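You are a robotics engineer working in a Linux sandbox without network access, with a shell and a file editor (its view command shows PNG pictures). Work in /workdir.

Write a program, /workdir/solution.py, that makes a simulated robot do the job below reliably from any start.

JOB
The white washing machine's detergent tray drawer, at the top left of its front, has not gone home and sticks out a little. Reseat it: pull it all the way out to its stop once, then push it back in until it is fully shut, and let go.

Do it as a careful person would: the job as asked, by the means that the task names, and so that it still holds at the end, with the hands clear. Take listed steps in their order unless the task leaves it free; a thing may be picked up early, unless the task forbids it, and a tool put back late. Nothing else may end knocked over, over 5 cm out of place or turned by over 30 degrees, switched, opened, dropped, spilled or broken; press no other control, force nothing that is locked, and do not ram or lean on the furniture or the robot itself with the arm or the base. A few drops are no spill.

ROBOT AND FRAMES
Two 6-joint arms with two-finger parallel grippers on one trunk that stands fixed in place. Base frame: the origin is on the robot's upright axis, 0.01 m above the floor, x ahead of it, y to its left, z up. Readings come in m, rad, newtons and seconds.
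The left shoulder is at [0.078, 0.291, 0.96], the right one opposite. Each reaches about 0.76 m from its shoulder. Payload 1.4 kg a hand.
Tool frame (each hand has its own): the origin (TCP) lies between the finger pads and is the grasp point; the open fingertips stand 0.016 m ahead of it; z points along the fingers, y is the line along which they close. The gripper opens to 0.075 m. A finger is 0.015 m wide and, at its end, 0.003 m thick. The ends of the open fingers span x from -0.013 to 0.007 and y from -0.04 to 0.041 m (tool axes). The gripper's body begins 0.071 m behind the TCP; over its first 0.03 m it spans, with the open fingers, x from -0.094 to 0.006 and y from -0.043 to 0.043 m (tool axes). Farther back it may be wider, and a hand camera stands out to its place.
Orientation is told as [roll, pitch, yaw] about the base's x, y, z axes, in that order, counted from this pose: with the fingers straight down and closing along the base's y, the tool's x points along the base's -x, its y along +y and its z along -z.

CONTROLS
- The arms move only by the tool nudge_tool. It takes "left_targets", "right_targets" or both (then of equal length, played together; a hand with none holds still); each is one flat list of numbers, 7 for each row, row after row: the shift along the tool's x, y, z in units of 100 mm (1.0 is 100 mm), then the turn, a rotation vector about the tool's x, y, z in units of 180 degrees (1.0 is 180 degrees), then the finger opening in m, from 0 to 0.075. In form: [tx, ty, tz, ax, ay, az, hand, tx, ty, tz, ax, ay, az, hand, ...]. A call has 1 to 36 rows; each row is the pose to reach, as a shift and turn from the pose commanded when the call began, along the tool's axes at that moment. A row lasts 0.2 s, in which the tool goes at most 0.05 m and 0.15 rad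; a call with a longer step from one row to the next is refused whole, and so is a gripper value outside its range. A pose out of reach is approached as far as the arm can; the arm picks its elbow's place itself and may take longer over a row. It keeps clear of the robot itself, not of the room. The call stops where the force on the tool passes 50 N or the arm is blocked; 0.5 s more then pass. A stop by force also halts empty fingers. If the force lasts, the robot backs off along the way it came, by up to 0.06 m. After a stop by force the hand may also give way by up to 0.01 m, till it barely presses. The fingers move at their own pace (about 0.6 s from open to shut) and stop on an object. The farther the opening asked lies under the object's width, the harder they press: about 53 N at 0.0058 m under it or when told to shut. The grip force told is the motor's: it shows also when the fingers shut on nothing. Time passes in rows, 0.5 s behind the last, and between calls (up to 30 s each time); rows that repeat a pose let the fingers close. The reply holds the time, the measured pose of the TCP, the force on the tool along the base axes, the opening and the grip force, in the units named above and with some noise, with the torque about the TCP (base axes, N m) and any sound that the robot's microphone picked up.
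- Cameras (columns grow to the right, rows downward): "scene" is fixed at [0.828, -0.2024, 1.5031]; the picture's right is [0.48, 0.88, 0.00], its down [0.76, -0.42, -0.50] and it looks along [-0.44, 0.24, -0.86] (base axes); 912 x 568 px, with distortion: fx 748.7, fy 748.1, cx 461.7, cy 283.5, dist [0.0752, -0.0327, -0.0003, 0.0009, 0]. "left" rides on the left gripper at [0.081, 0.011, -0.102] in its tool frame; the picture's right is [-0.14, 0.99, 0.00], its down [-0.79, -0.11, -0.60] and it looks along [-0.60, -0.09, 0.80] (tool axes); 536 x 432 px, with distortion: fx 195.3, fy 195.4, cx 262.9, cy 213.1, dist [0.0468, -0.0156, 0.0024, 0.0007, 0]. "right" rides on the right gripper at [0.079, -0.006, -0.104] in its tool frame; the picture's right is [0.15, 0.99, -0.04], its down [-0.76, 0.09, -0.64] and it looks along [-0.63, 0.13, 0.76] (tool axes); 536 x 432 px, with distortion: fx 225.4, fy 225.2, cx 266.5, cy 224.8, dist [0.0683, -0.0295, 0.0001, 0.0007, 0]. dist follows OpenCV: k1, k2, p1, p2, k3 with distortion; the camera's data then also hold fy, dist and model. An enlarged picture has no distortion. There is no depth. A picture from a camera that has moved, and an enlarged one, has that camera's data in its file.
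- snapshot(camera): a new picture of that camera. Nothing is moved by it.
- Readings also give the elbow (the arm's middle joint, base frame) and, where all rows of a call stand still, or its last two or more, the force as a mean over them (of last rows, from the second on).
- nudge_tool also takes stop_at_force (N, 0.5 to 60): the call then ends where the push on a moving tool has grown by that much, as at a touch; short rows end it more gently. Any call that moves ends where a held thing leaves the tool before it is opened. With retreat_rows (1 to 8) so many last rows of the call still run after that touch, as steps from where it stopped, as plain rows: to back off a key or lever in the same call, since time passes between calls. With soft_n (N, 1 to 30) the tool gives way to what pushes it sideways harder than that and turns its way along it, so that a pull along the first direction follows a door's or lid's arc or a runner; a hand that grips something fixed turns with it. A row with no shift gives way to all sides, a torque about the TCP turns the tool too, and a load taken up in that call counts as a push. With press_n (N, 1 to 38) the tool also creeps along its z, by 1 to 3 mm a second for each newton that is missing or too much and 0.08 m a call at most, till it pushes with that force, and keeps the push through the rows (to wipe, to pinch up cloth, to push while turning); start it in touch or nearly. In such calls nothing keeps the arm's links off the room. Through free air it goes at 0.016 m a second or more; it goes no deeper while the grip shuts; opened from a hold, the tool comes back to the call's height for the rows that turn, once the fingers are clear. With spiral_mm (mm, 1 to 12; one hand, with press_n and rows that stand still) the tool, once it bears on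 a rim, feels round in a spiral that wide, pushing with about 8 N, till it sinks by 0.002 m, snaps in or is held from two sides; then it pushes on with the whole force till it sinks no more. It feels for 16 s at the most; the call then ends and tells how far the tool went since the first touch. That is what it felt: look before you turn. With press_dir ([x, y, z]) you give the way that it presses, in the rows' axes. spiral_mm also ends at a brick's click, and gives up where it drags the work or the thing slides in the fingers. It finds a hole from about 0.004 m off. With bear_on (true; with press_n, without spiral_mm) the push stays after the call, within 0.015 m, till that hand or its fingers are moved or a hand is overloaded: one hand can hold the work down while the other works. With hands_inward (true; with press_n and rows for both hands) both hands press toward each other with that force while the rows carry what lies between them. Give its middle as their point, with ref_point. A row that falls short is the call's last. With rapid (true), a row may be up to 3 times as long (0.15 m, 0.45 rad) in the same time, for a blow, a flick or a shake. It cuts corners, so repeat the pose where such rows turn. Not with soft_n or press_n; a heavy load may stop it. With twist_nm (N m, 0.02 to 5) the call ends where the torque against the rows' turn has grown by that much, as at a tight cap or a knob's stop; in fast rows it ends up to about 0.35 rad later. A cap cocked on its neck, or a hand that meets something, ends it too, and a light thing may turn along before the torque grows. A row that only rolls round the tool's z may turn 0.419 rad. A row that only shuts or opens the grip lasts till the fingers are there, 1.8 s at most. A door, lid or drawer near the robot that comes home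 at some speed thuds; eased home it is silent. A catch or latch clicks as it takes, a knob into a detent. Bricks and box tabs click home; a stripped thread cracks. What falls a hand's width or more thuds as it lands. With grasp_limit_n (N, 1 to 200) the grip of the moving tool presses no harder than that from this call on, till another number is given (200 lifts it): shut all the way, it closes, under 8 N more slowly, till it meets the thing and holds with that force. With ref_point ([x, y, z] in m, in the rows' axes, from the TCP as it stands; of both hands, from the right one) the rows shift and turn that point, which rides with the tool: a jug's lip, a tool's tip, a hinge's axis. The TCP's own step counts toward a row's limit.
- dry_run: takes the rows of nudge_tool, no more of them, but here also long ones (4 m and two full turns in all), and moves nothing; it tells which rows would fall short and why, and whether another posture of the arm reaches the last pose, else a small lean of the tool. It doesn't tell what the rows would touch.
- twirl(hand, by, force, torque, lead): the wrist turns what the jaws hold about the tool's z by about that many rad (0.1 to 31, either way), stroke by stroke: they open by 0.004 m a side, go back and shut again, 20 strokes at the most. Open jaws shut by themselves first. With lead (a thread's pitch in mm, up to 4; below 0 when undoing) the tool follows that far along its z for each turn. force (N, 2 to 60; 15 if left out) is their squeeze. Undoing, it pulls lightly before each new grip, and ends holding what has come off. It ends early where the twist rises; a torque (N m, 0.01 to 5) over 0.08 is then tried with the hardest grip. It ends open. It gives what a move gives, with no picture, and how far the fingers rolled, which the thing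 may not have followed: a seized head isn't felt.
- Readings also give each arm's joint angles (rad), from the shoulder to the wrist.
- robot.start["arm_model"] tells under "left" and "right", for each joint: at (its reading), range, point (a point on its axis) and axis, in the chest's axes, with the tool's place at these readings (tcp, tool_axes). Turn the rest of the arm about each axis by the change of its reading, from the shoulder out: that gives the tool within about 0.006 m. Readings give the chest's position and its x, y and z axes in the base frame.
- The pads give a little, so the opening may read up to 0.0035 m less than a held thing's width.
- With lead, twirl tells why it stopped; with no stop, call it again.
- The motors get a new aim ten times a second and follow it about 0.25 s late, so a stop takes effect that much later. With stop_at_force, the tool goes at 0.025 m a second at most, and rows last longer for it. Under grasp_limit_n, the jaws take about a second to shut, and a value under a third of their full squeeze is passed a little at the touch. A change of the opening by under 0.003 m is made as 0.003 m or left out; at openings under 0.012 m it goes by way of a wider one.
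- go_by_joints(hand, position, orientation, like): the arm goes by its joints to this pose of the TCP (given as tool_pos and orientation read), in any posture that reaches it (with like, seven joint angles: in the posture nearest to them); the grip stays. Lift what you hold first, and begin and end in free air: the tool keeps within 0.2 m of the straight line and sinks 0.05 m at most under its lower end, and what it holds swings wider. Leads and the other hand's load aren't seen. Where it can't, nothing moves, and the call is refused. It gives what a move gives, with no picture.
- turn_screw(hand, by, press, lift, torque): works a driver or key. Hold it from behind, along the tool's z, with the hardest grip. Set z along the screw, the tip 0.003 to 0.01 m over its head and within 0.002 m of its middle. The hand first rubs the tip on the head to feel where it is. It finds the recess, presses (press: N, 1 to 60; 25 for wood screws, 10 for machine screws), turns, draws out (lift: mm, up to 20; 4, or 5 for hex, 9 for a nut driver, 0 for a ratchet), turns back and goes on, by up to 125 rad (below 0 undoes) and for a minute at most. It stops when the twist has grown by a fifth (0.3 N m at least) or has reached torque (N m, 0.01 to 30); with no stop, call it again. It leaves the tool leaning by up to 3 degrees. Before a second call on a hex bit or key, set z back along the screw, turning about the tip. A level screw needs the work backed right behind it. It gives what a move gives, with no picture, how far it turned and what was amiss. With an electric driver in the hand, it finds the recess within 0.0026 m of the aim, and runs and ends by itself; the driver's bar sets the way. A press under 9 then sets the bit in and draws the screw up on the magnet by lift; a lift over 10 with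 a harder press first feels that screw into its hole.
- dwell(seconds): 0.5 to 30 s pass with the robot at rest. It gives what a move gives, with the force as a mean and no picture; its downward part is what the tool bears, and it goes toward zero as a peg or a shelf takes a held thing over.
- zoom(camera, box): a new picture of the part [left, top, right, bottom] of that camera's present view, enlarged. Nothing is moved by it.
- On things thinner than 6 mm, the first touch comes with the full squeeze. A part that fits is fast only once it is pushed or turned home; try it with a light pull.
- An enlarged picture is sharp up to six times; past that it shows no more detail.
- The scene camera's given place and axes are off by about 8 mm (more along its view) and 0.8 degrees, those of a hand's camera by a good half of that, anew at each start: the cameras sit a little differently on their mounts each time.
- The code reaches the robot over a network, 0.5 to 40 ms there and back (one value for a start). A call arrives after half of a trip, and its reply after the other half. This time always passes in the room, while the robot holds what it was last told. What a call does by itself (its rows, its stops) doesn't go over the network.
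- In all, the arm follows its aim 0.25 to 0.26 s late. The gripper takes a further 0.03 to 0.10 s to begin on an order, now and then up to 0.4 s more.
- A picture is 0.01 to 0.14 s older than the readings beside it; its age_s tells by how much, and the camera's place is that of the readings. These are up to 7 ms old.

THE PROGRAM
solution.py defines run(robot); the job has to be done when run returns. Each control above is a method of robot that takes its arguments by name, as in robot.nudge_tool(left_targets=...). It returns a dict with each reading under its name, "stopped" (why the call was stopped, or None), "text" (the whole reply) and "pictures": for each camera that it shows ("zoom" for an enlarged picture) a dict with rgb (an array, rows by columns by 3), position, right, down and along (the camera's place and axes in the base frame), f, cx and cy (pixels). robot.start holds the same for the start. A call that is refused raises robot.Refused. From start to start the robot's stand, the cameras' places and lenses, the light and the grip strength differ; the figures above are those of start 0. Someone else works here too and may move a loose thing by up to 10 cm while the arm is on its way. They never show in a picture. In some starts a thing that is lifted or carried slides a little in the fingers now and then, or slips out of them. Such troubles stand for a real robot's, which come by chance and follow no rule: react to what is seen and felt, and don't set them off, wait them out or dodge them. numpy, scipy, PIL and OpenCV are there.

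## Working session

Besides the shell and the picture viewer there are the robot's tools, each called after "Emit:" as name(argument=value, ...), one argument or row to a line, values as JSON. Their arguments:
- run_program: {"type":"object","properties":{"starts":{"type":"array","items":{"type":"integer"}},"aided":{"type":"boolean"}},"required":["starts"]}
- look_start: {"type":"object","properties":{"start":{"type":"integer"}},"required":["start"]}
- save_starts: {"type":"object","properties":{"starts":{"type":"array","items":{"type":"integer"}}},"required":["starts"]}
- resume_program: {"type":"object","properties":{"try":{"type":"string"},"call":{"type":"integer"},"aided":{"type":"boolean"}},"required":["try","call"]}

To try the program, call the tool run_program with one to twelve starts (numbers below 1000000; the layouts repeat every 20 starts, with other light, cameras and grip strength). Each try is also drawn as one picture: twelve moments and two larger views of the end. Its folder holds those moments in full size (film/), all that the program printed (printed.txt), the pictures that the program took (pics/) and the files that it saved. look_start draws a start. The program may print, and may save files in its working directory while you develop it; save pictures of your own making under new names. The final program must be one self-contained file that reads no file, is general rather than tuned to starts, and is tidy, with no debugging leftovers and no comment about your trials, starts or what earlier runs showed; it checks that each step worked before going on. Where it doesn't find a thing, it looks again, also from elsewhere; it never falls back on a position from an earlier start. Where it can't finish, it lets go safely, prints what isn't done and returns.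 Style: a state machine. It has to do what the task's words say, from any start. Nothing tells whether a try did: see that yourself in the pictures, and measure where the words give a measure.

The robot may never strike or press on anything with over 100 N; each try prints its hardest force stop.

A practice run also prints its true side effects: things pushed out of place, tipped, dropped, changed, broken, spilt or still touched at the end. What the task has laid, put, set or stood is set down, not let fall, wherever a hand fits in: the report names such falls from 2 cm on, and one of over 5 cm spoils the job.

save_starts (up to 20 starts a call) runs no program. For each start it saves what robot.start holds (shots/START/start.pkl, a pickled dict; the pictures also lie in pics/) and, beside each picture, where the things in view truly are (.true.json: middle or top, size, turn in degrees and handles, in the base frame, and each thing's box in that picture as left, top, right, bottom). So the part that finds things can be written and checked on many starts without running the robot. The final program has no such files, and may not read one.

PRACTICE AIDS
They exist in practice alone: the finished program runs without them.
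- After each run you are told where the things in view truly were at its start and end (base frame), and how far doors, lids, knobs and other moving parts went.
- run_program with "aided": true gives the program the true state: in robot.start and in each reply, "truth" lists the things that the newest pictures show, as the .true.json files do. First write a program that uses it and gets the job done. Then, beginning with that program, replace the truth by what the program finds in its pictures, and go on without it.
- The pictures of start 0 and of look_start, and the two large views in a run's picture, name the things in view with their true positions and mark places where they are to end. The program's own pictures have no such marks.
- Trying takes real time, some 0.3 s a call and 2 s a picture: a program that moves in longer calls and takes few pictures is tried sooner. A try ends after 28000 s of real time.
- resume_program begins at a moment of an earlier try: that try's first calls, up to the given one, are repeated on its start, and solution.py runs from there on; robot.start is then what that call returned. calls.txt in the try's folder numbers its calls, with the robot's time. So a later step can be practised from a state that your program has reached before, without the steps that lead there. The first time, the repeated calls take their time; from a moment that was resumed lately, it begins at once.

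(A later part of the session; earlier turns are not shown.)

View /workdir/runs/019_start304/film.png

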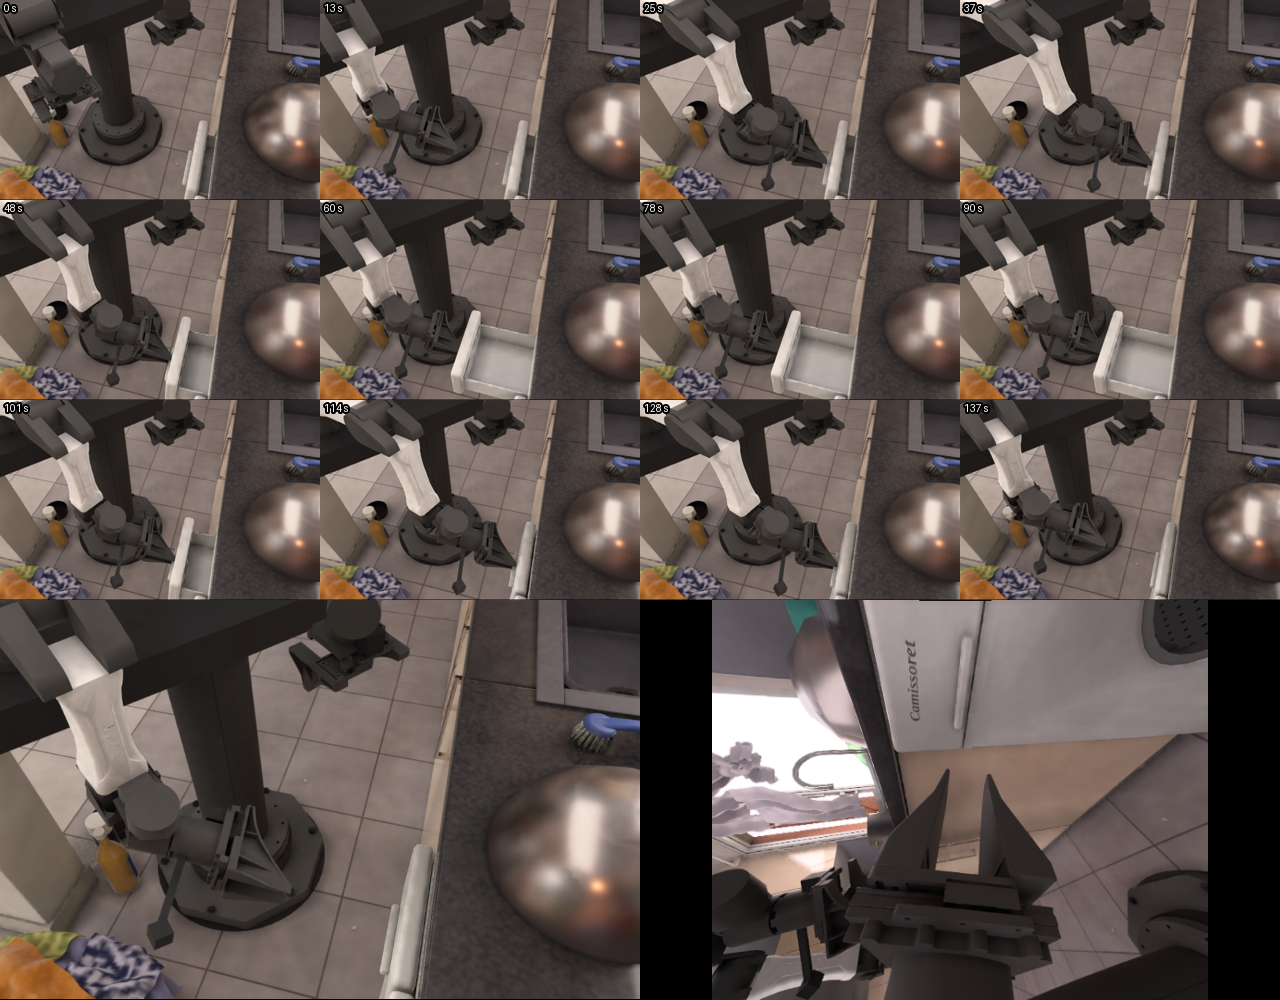

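View /workdir/runs/019_start305/film.png

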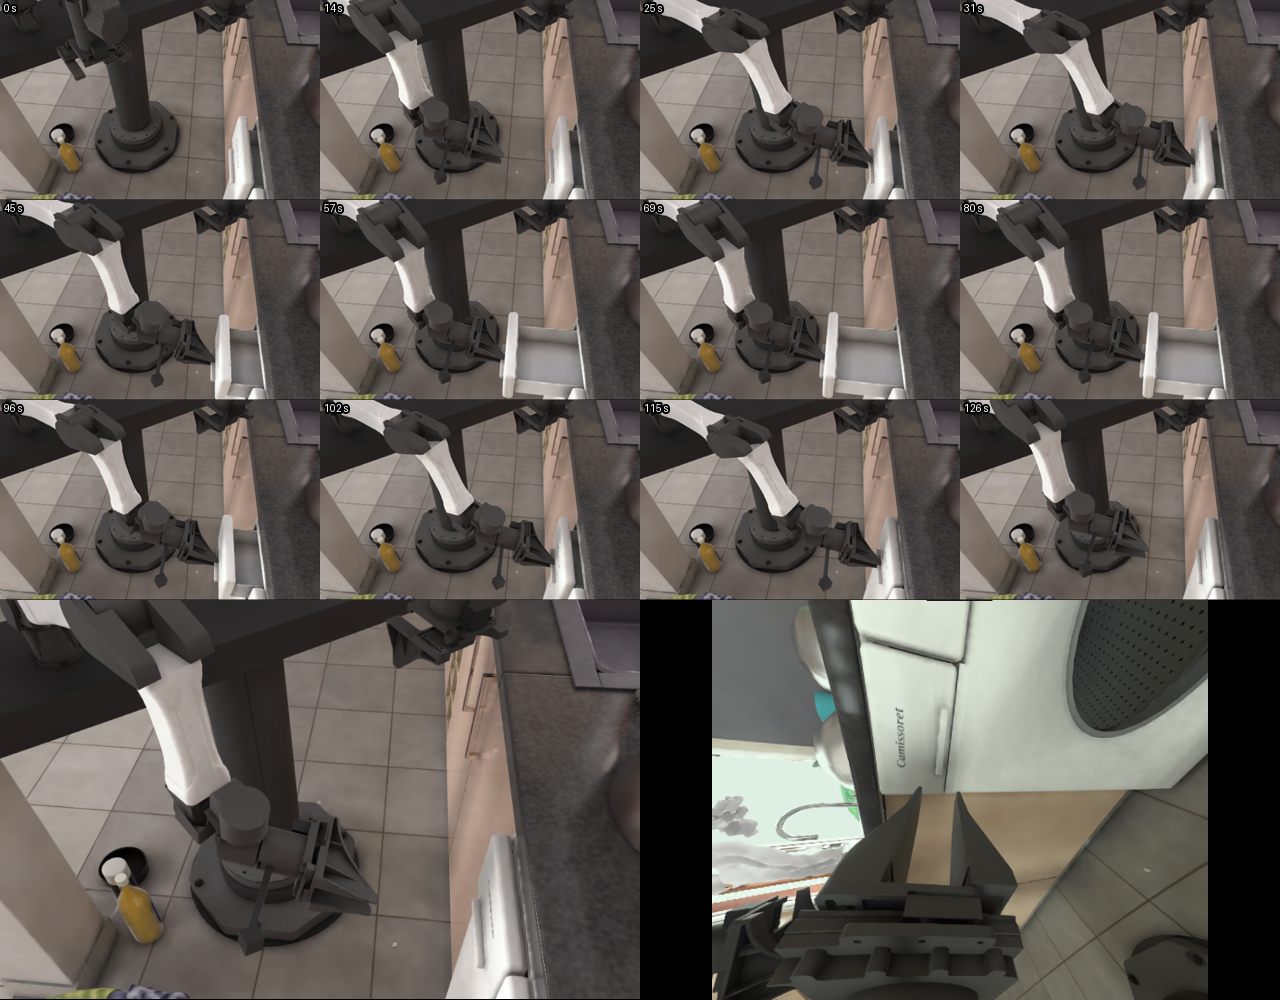

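View /workdir/runs/019_start306/film.png

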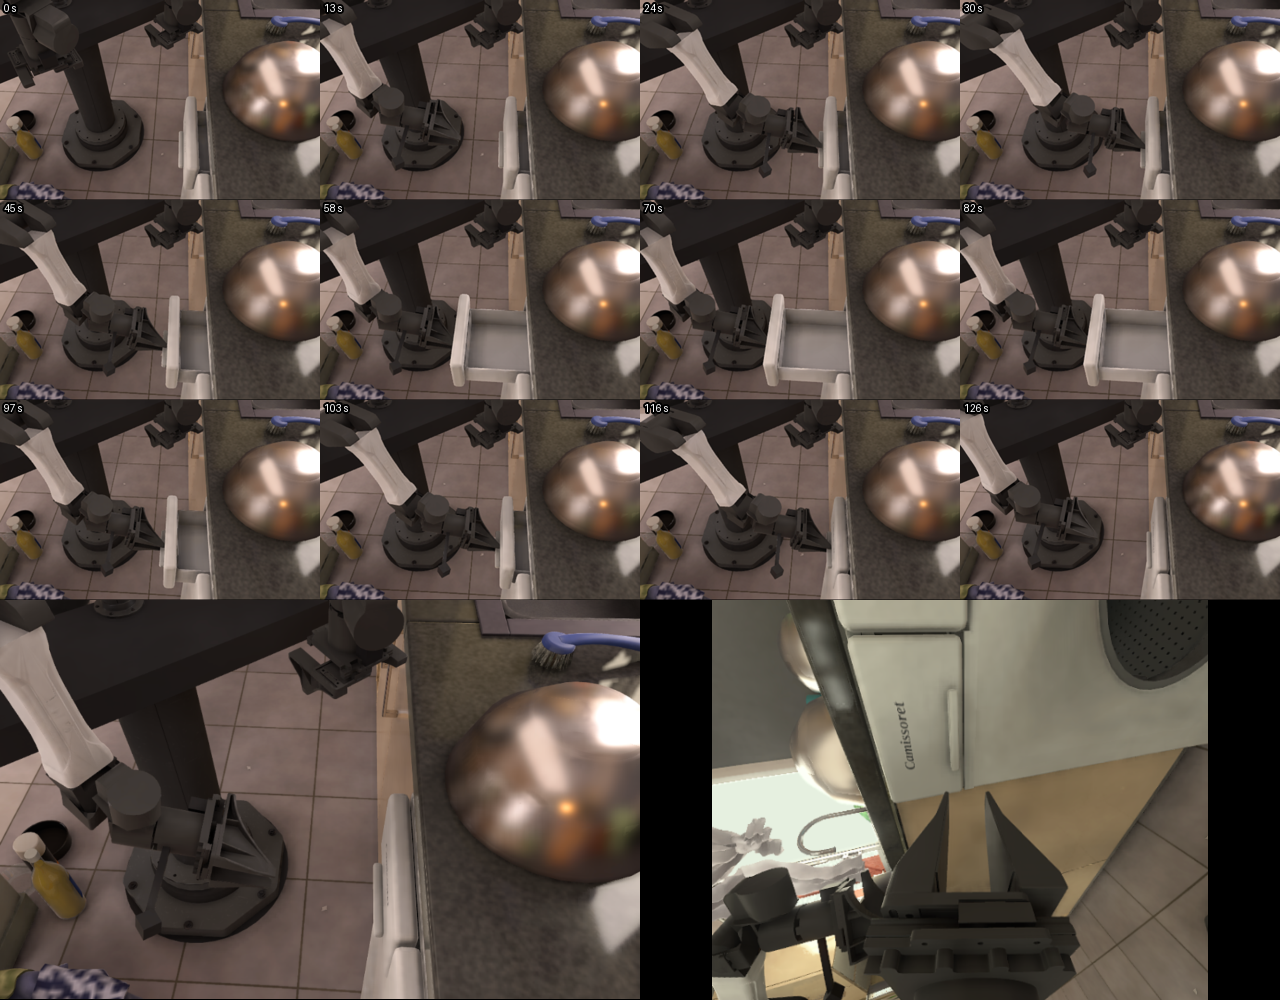

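View /workdir/runs/019_start48213/film.png

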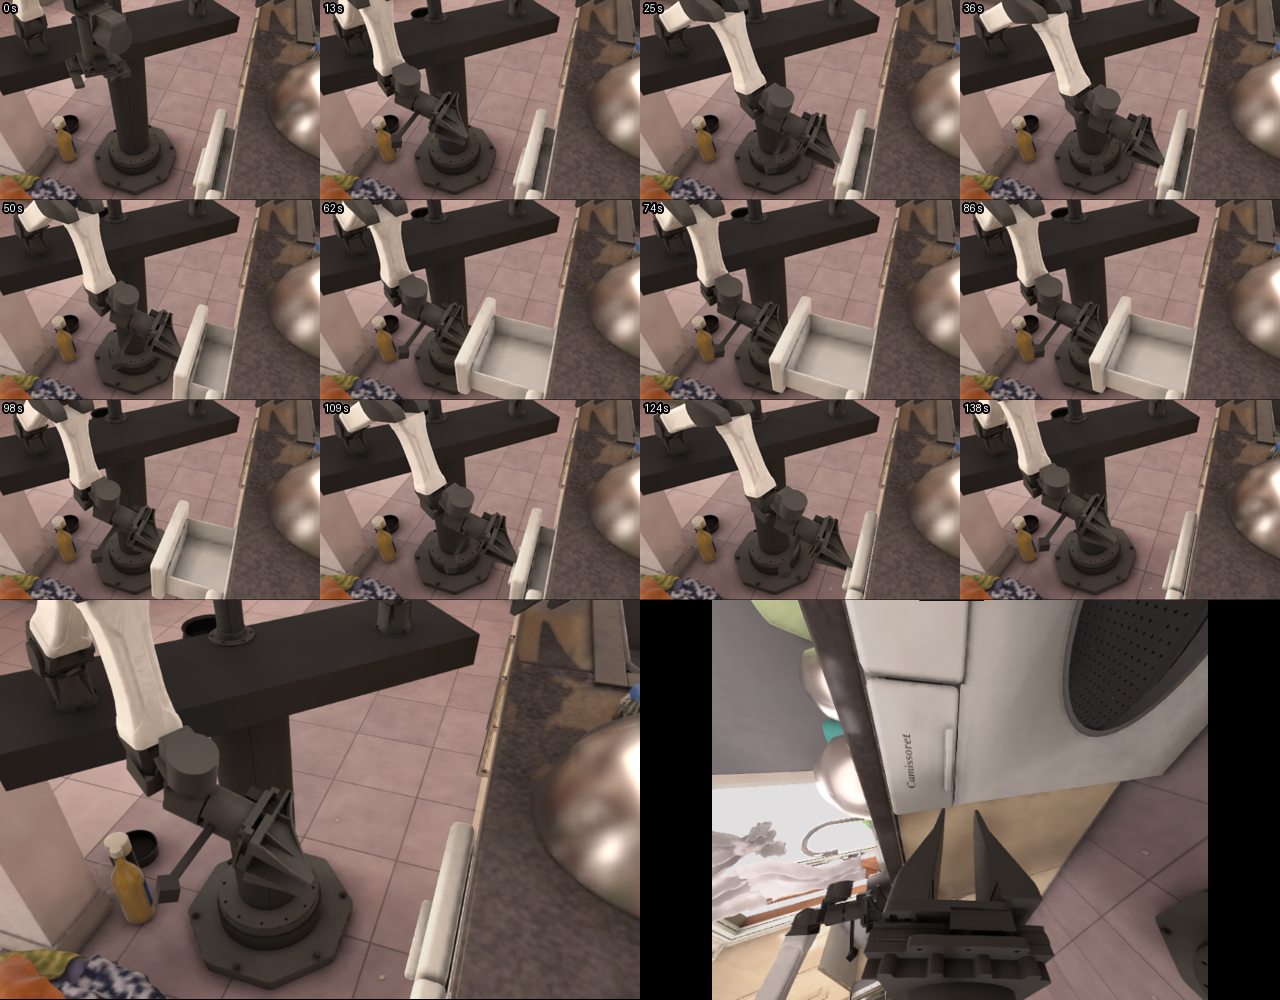

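View /workdir/runs/019_start91442/film.png

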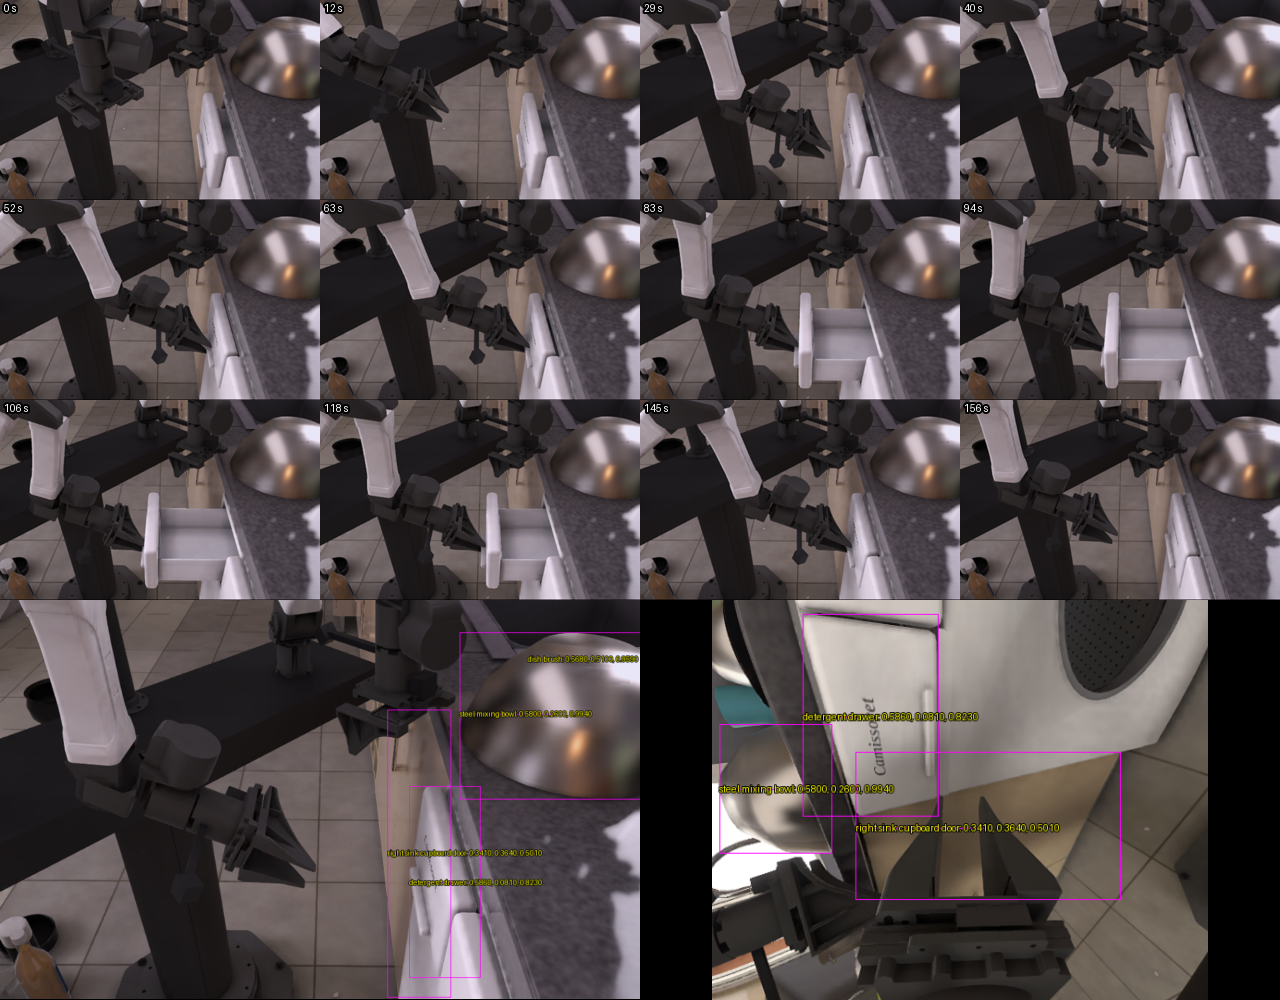

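```bash
cd /workdir && cat runs/019_start91442/calls.txt | awk '{printf "%s:%s:%s  ", $1,$2,substr($4,1,4)} END{print ""}'; ls runs/019_start91442/pics | grep png | tr '\n' ' '
```

```text
1:4.8:nudg  2:4.8:snap  3:7.1:nudg  4:7.1:snap  5:7.3:zoom  6:11.8:nudg  7:11.8:snap  8:12.1:zoom  9:14.4:nudg  10:14.4:snap  11:15.8:nudg  12:15.8:snap  13:15.9:zoom  14:17.2:nudg  15:17.2:snap  16:17.3:zoom  17:18.6:nudg  18:18.6:snap  19:20.4:nudg  20:20.4:snap  21:21.8:nudg  22:21.8:snap  23:23.2:nudg  24:23.2:snap  25:24.6:nudg  26:24.6:snap  27:25.9:nudg  28:26.0:snap  29:27.7:nudg  30:28.8:nudg  31:28.9:snap  32:30.4:nudg  33:30.4:snap  34:31.8:nudg  35:31.8:snap  36:33.2:nudg  37:33.2:snap  38:34.4:nudg  39:34.4:snap  40:35.7:nudg  41:35.8:snap  42:37.1:nudg  43:37.1:snap  44:38.9:nudg  45:40.0:nudg  46:40.0:snap  47:41.4:nudg  48:41.4:snap  49:42.8:nudg  50:42.8:snap  51:44.1:nudg  52:44.1:snap  53:45.5:nudg  54:45.5:snap  55:46.9:nudg  56:46.9:snap  57:48.1:nudg  58:48.1:snap  59:49.2:nudg  60:49.2:snap  61:50.4:nudg  62:50.4:snap  63:51.6:nudg  64:52.9:nudg  65:55.0:nudg  66:57.0:nudg  67:59.1:nudg  68:61.2:nudg  69:63.1:nudg  70:65.2:nudg  71:71.2:nudg  72:77.1:nudg  73:83.0:nudg  74:88.0:nudg  75:90.0:nudg  76:91.9:nudg  77:93.8:nudg  78:95.7:nudg  79:97.6:nudg  80:99.5:nudg  81:101.5:nudg  82:103.6:nudg  83:105.7:nudg  84:107.8:nudg  85:109.9:nudg  86:112.0:nudg  87:118.2:nudg  88:124.1:nudg  89:130.0:nudg  90:135.3:nudg  91:137.4:nudg  92:139.5:nudg  93:141.4:nudg  94:143.1:nudg  95:144.3:nudg  96:145.4:nudg  97:146.5:nudg  98:147.6:nudg  99:148.7:nudg  100:148.7:snap  101:149.9:nudg  102:151.0:nudg  103:152.9:nudg  104:154.1:nudg  105:154.1:snap  106:156.1:nudg  
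000_left.png 000_right.png 000_scene.png 002_right.png 005_right.png 006_zoom.png 008_right.png 009_zoom.png 012_right.png 014_right.png 015_zoom.png 018_right.png 019_zoom.png 021_right.png 023_right.png 025_right.png 028_right.png 030_right.png 032_right.png 036_right.png 038_right.png 040_right.png 042_right.png 045_right.png 047_right.png 049_right.png 053_right.png 055_right.png 057_right.png 059_right.png 062_right.png 064_right.png 066_right.png 068_right.png 070_right.png 123_right.png 129_right.png 
```

```bash
cd /workdir && cat devlog.py && cat main.py devlog.py > solution.py
```

```text
# ---- development logging ----
def _wrap():
    import pickle
    np.set_printoptions(precision=1, suppress=True, linewidth=200)
    L = open('dev.txt', 'w'); job = {}; pics = []
    def out(*a): print(*a, file=L, flush=True)
    for st in State:
        n = st.name.lower()
        if hasattr(Reseat, n):
            def mk(f, n):
                def g(self):
                    job['j'] = self; out('==', n); r = f(self); d = self.drawer
                    if n in ('search', 'survey') and d is not None:
                        out('  L %.1f head %.1f' % (d.print_length*1e3, np.degrees(d.heading)), 'mid', d.middle*1e3, 'ridge', d.ridge*1e3, 'tips', len(self.tip_sightings), np.median(self.tip_sightings or [[0,0,0]],axis=0)*1e3,
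                            'att', None if self.grip_axes is None else np.degrees(np.arcsin((d.room@self.grip_axes)[1:,2])))
                    return r
                return g
            setattr(Reseat, n, mk(getattr(Reseat, n), n))
    sh, rd = Arm.shift, Arm.read
    def read(self, reply): self.reply = reply; rd(self, reply)
    def shift(self, way=(0,0,0), **kw):
        sh(self, way, **kw); j = job['j']; d = j.drawer; r = self.reply
        F = d.level.T if d is not None else np.eye(3); o = j.found_at if j.found_at is not None else np.zeros(3)
        now = [x['now'] for x in r.get('truth', []) if 'drawer' in x['name']]
        out('  t', r['t'], 'cmd', F@np.array(way)*1e3, 'pos', F@(self.tcp-o)*1e3, 'F', F@self.force, 'gap %.1f' % (self.gap*1e3), *now, (self.stopped or '')[31:66], 'SHORT '+r['text'][r['text'].find('out of reach'):][:160] if self.fell_short else '', r.get('heard', ''))
    Arm.shift, Arm.read = shift, read
    lk = Reseat.look
    def look(self):
        r = lk(self); out('     look', r, 'tip', self.tip_to_front(TIP_OVER_RIDGE)*1e3, 'drawn %.1f' % (self.drawn()*1e3)); return r
    Reseat.look = look
    vi = View.__init__
    def init(self, *a):
        vi(self, *a)
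        with open('views.pkl', 'ab') as f: pickle.dump(a, f)
    View.__init__ = init
_wrap()
```

Emit:
run_program(
  starts=[91442],
  aided=true,
)

```text
start 91442: the program ran to its end; ended at 469 s after 726 calls; force stops 4, the hardest at 52 N; side effects: none; picture: runs/020_start91442/film.png
truly, at the start (base frame, m): detergent drawer middle [0.57, 0.067, 0.823], slid to 0.0212 (shut 0.0, open 0.159); steel mixing bowl middle [0.58, 0.26, 0.994], turned -106.0 degrees; washing machine programme dial middle [0.71, -0.147, 0.829], turned to 0.0 degrees (shut 0.0, open 300.0); dish brush middle [0.568, 0.51, 0.959], turned -123.0 degrees; right sink cupboard door middle [0.341, 0.364, 0.501], turned to 0.0 degrees (shut 0.0, open 88.0)
truly, at the end (base frame, m): detergent drawer middle [0.58, 0.075, 0.823], slid to 0.0082 (shut 0.0, open 0.159); steel mixing bowl middle [0.58, 0.26, 0.994], turned -106.0 degrees; washing machine programme dial middle [0.71, -0.147, 0.829], turned to 0.0 degrees (shut 0.0, open 300.0); dish brush middle [0.568, 0.51, 0.959], turned -123.0 degrees; right sink cupboard door middle [0.341, 0.364, 0.501], turned to 0.0 degrees (shut 0.0, open 88.0)
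truly, parts that move: detergent drawer slides from 0 (shut) to 159 (open) mm: 21.2 at the start, -0 to 158.9 on the way, 8.2 at the end; washing machine programme dial turns from 0 (shut) to 300 (open) degrees: 0 at the start, 0 to 0 on the way, 0 at the end; right sink cupboard door turns from 0 (shut) to 88 (open) degrees: 0 at the start, 0 to 0 on the way, 0 at the end; washing machine power key slides from 0 (shut) to 3 (open) mm: -0 at the start, -0 to -0 on the way, -0 at the end
The drawer met its stop after 0.143 m.
Giving up: the step 'reach' failed again and again
Not done: the drawer has not been shut.
```

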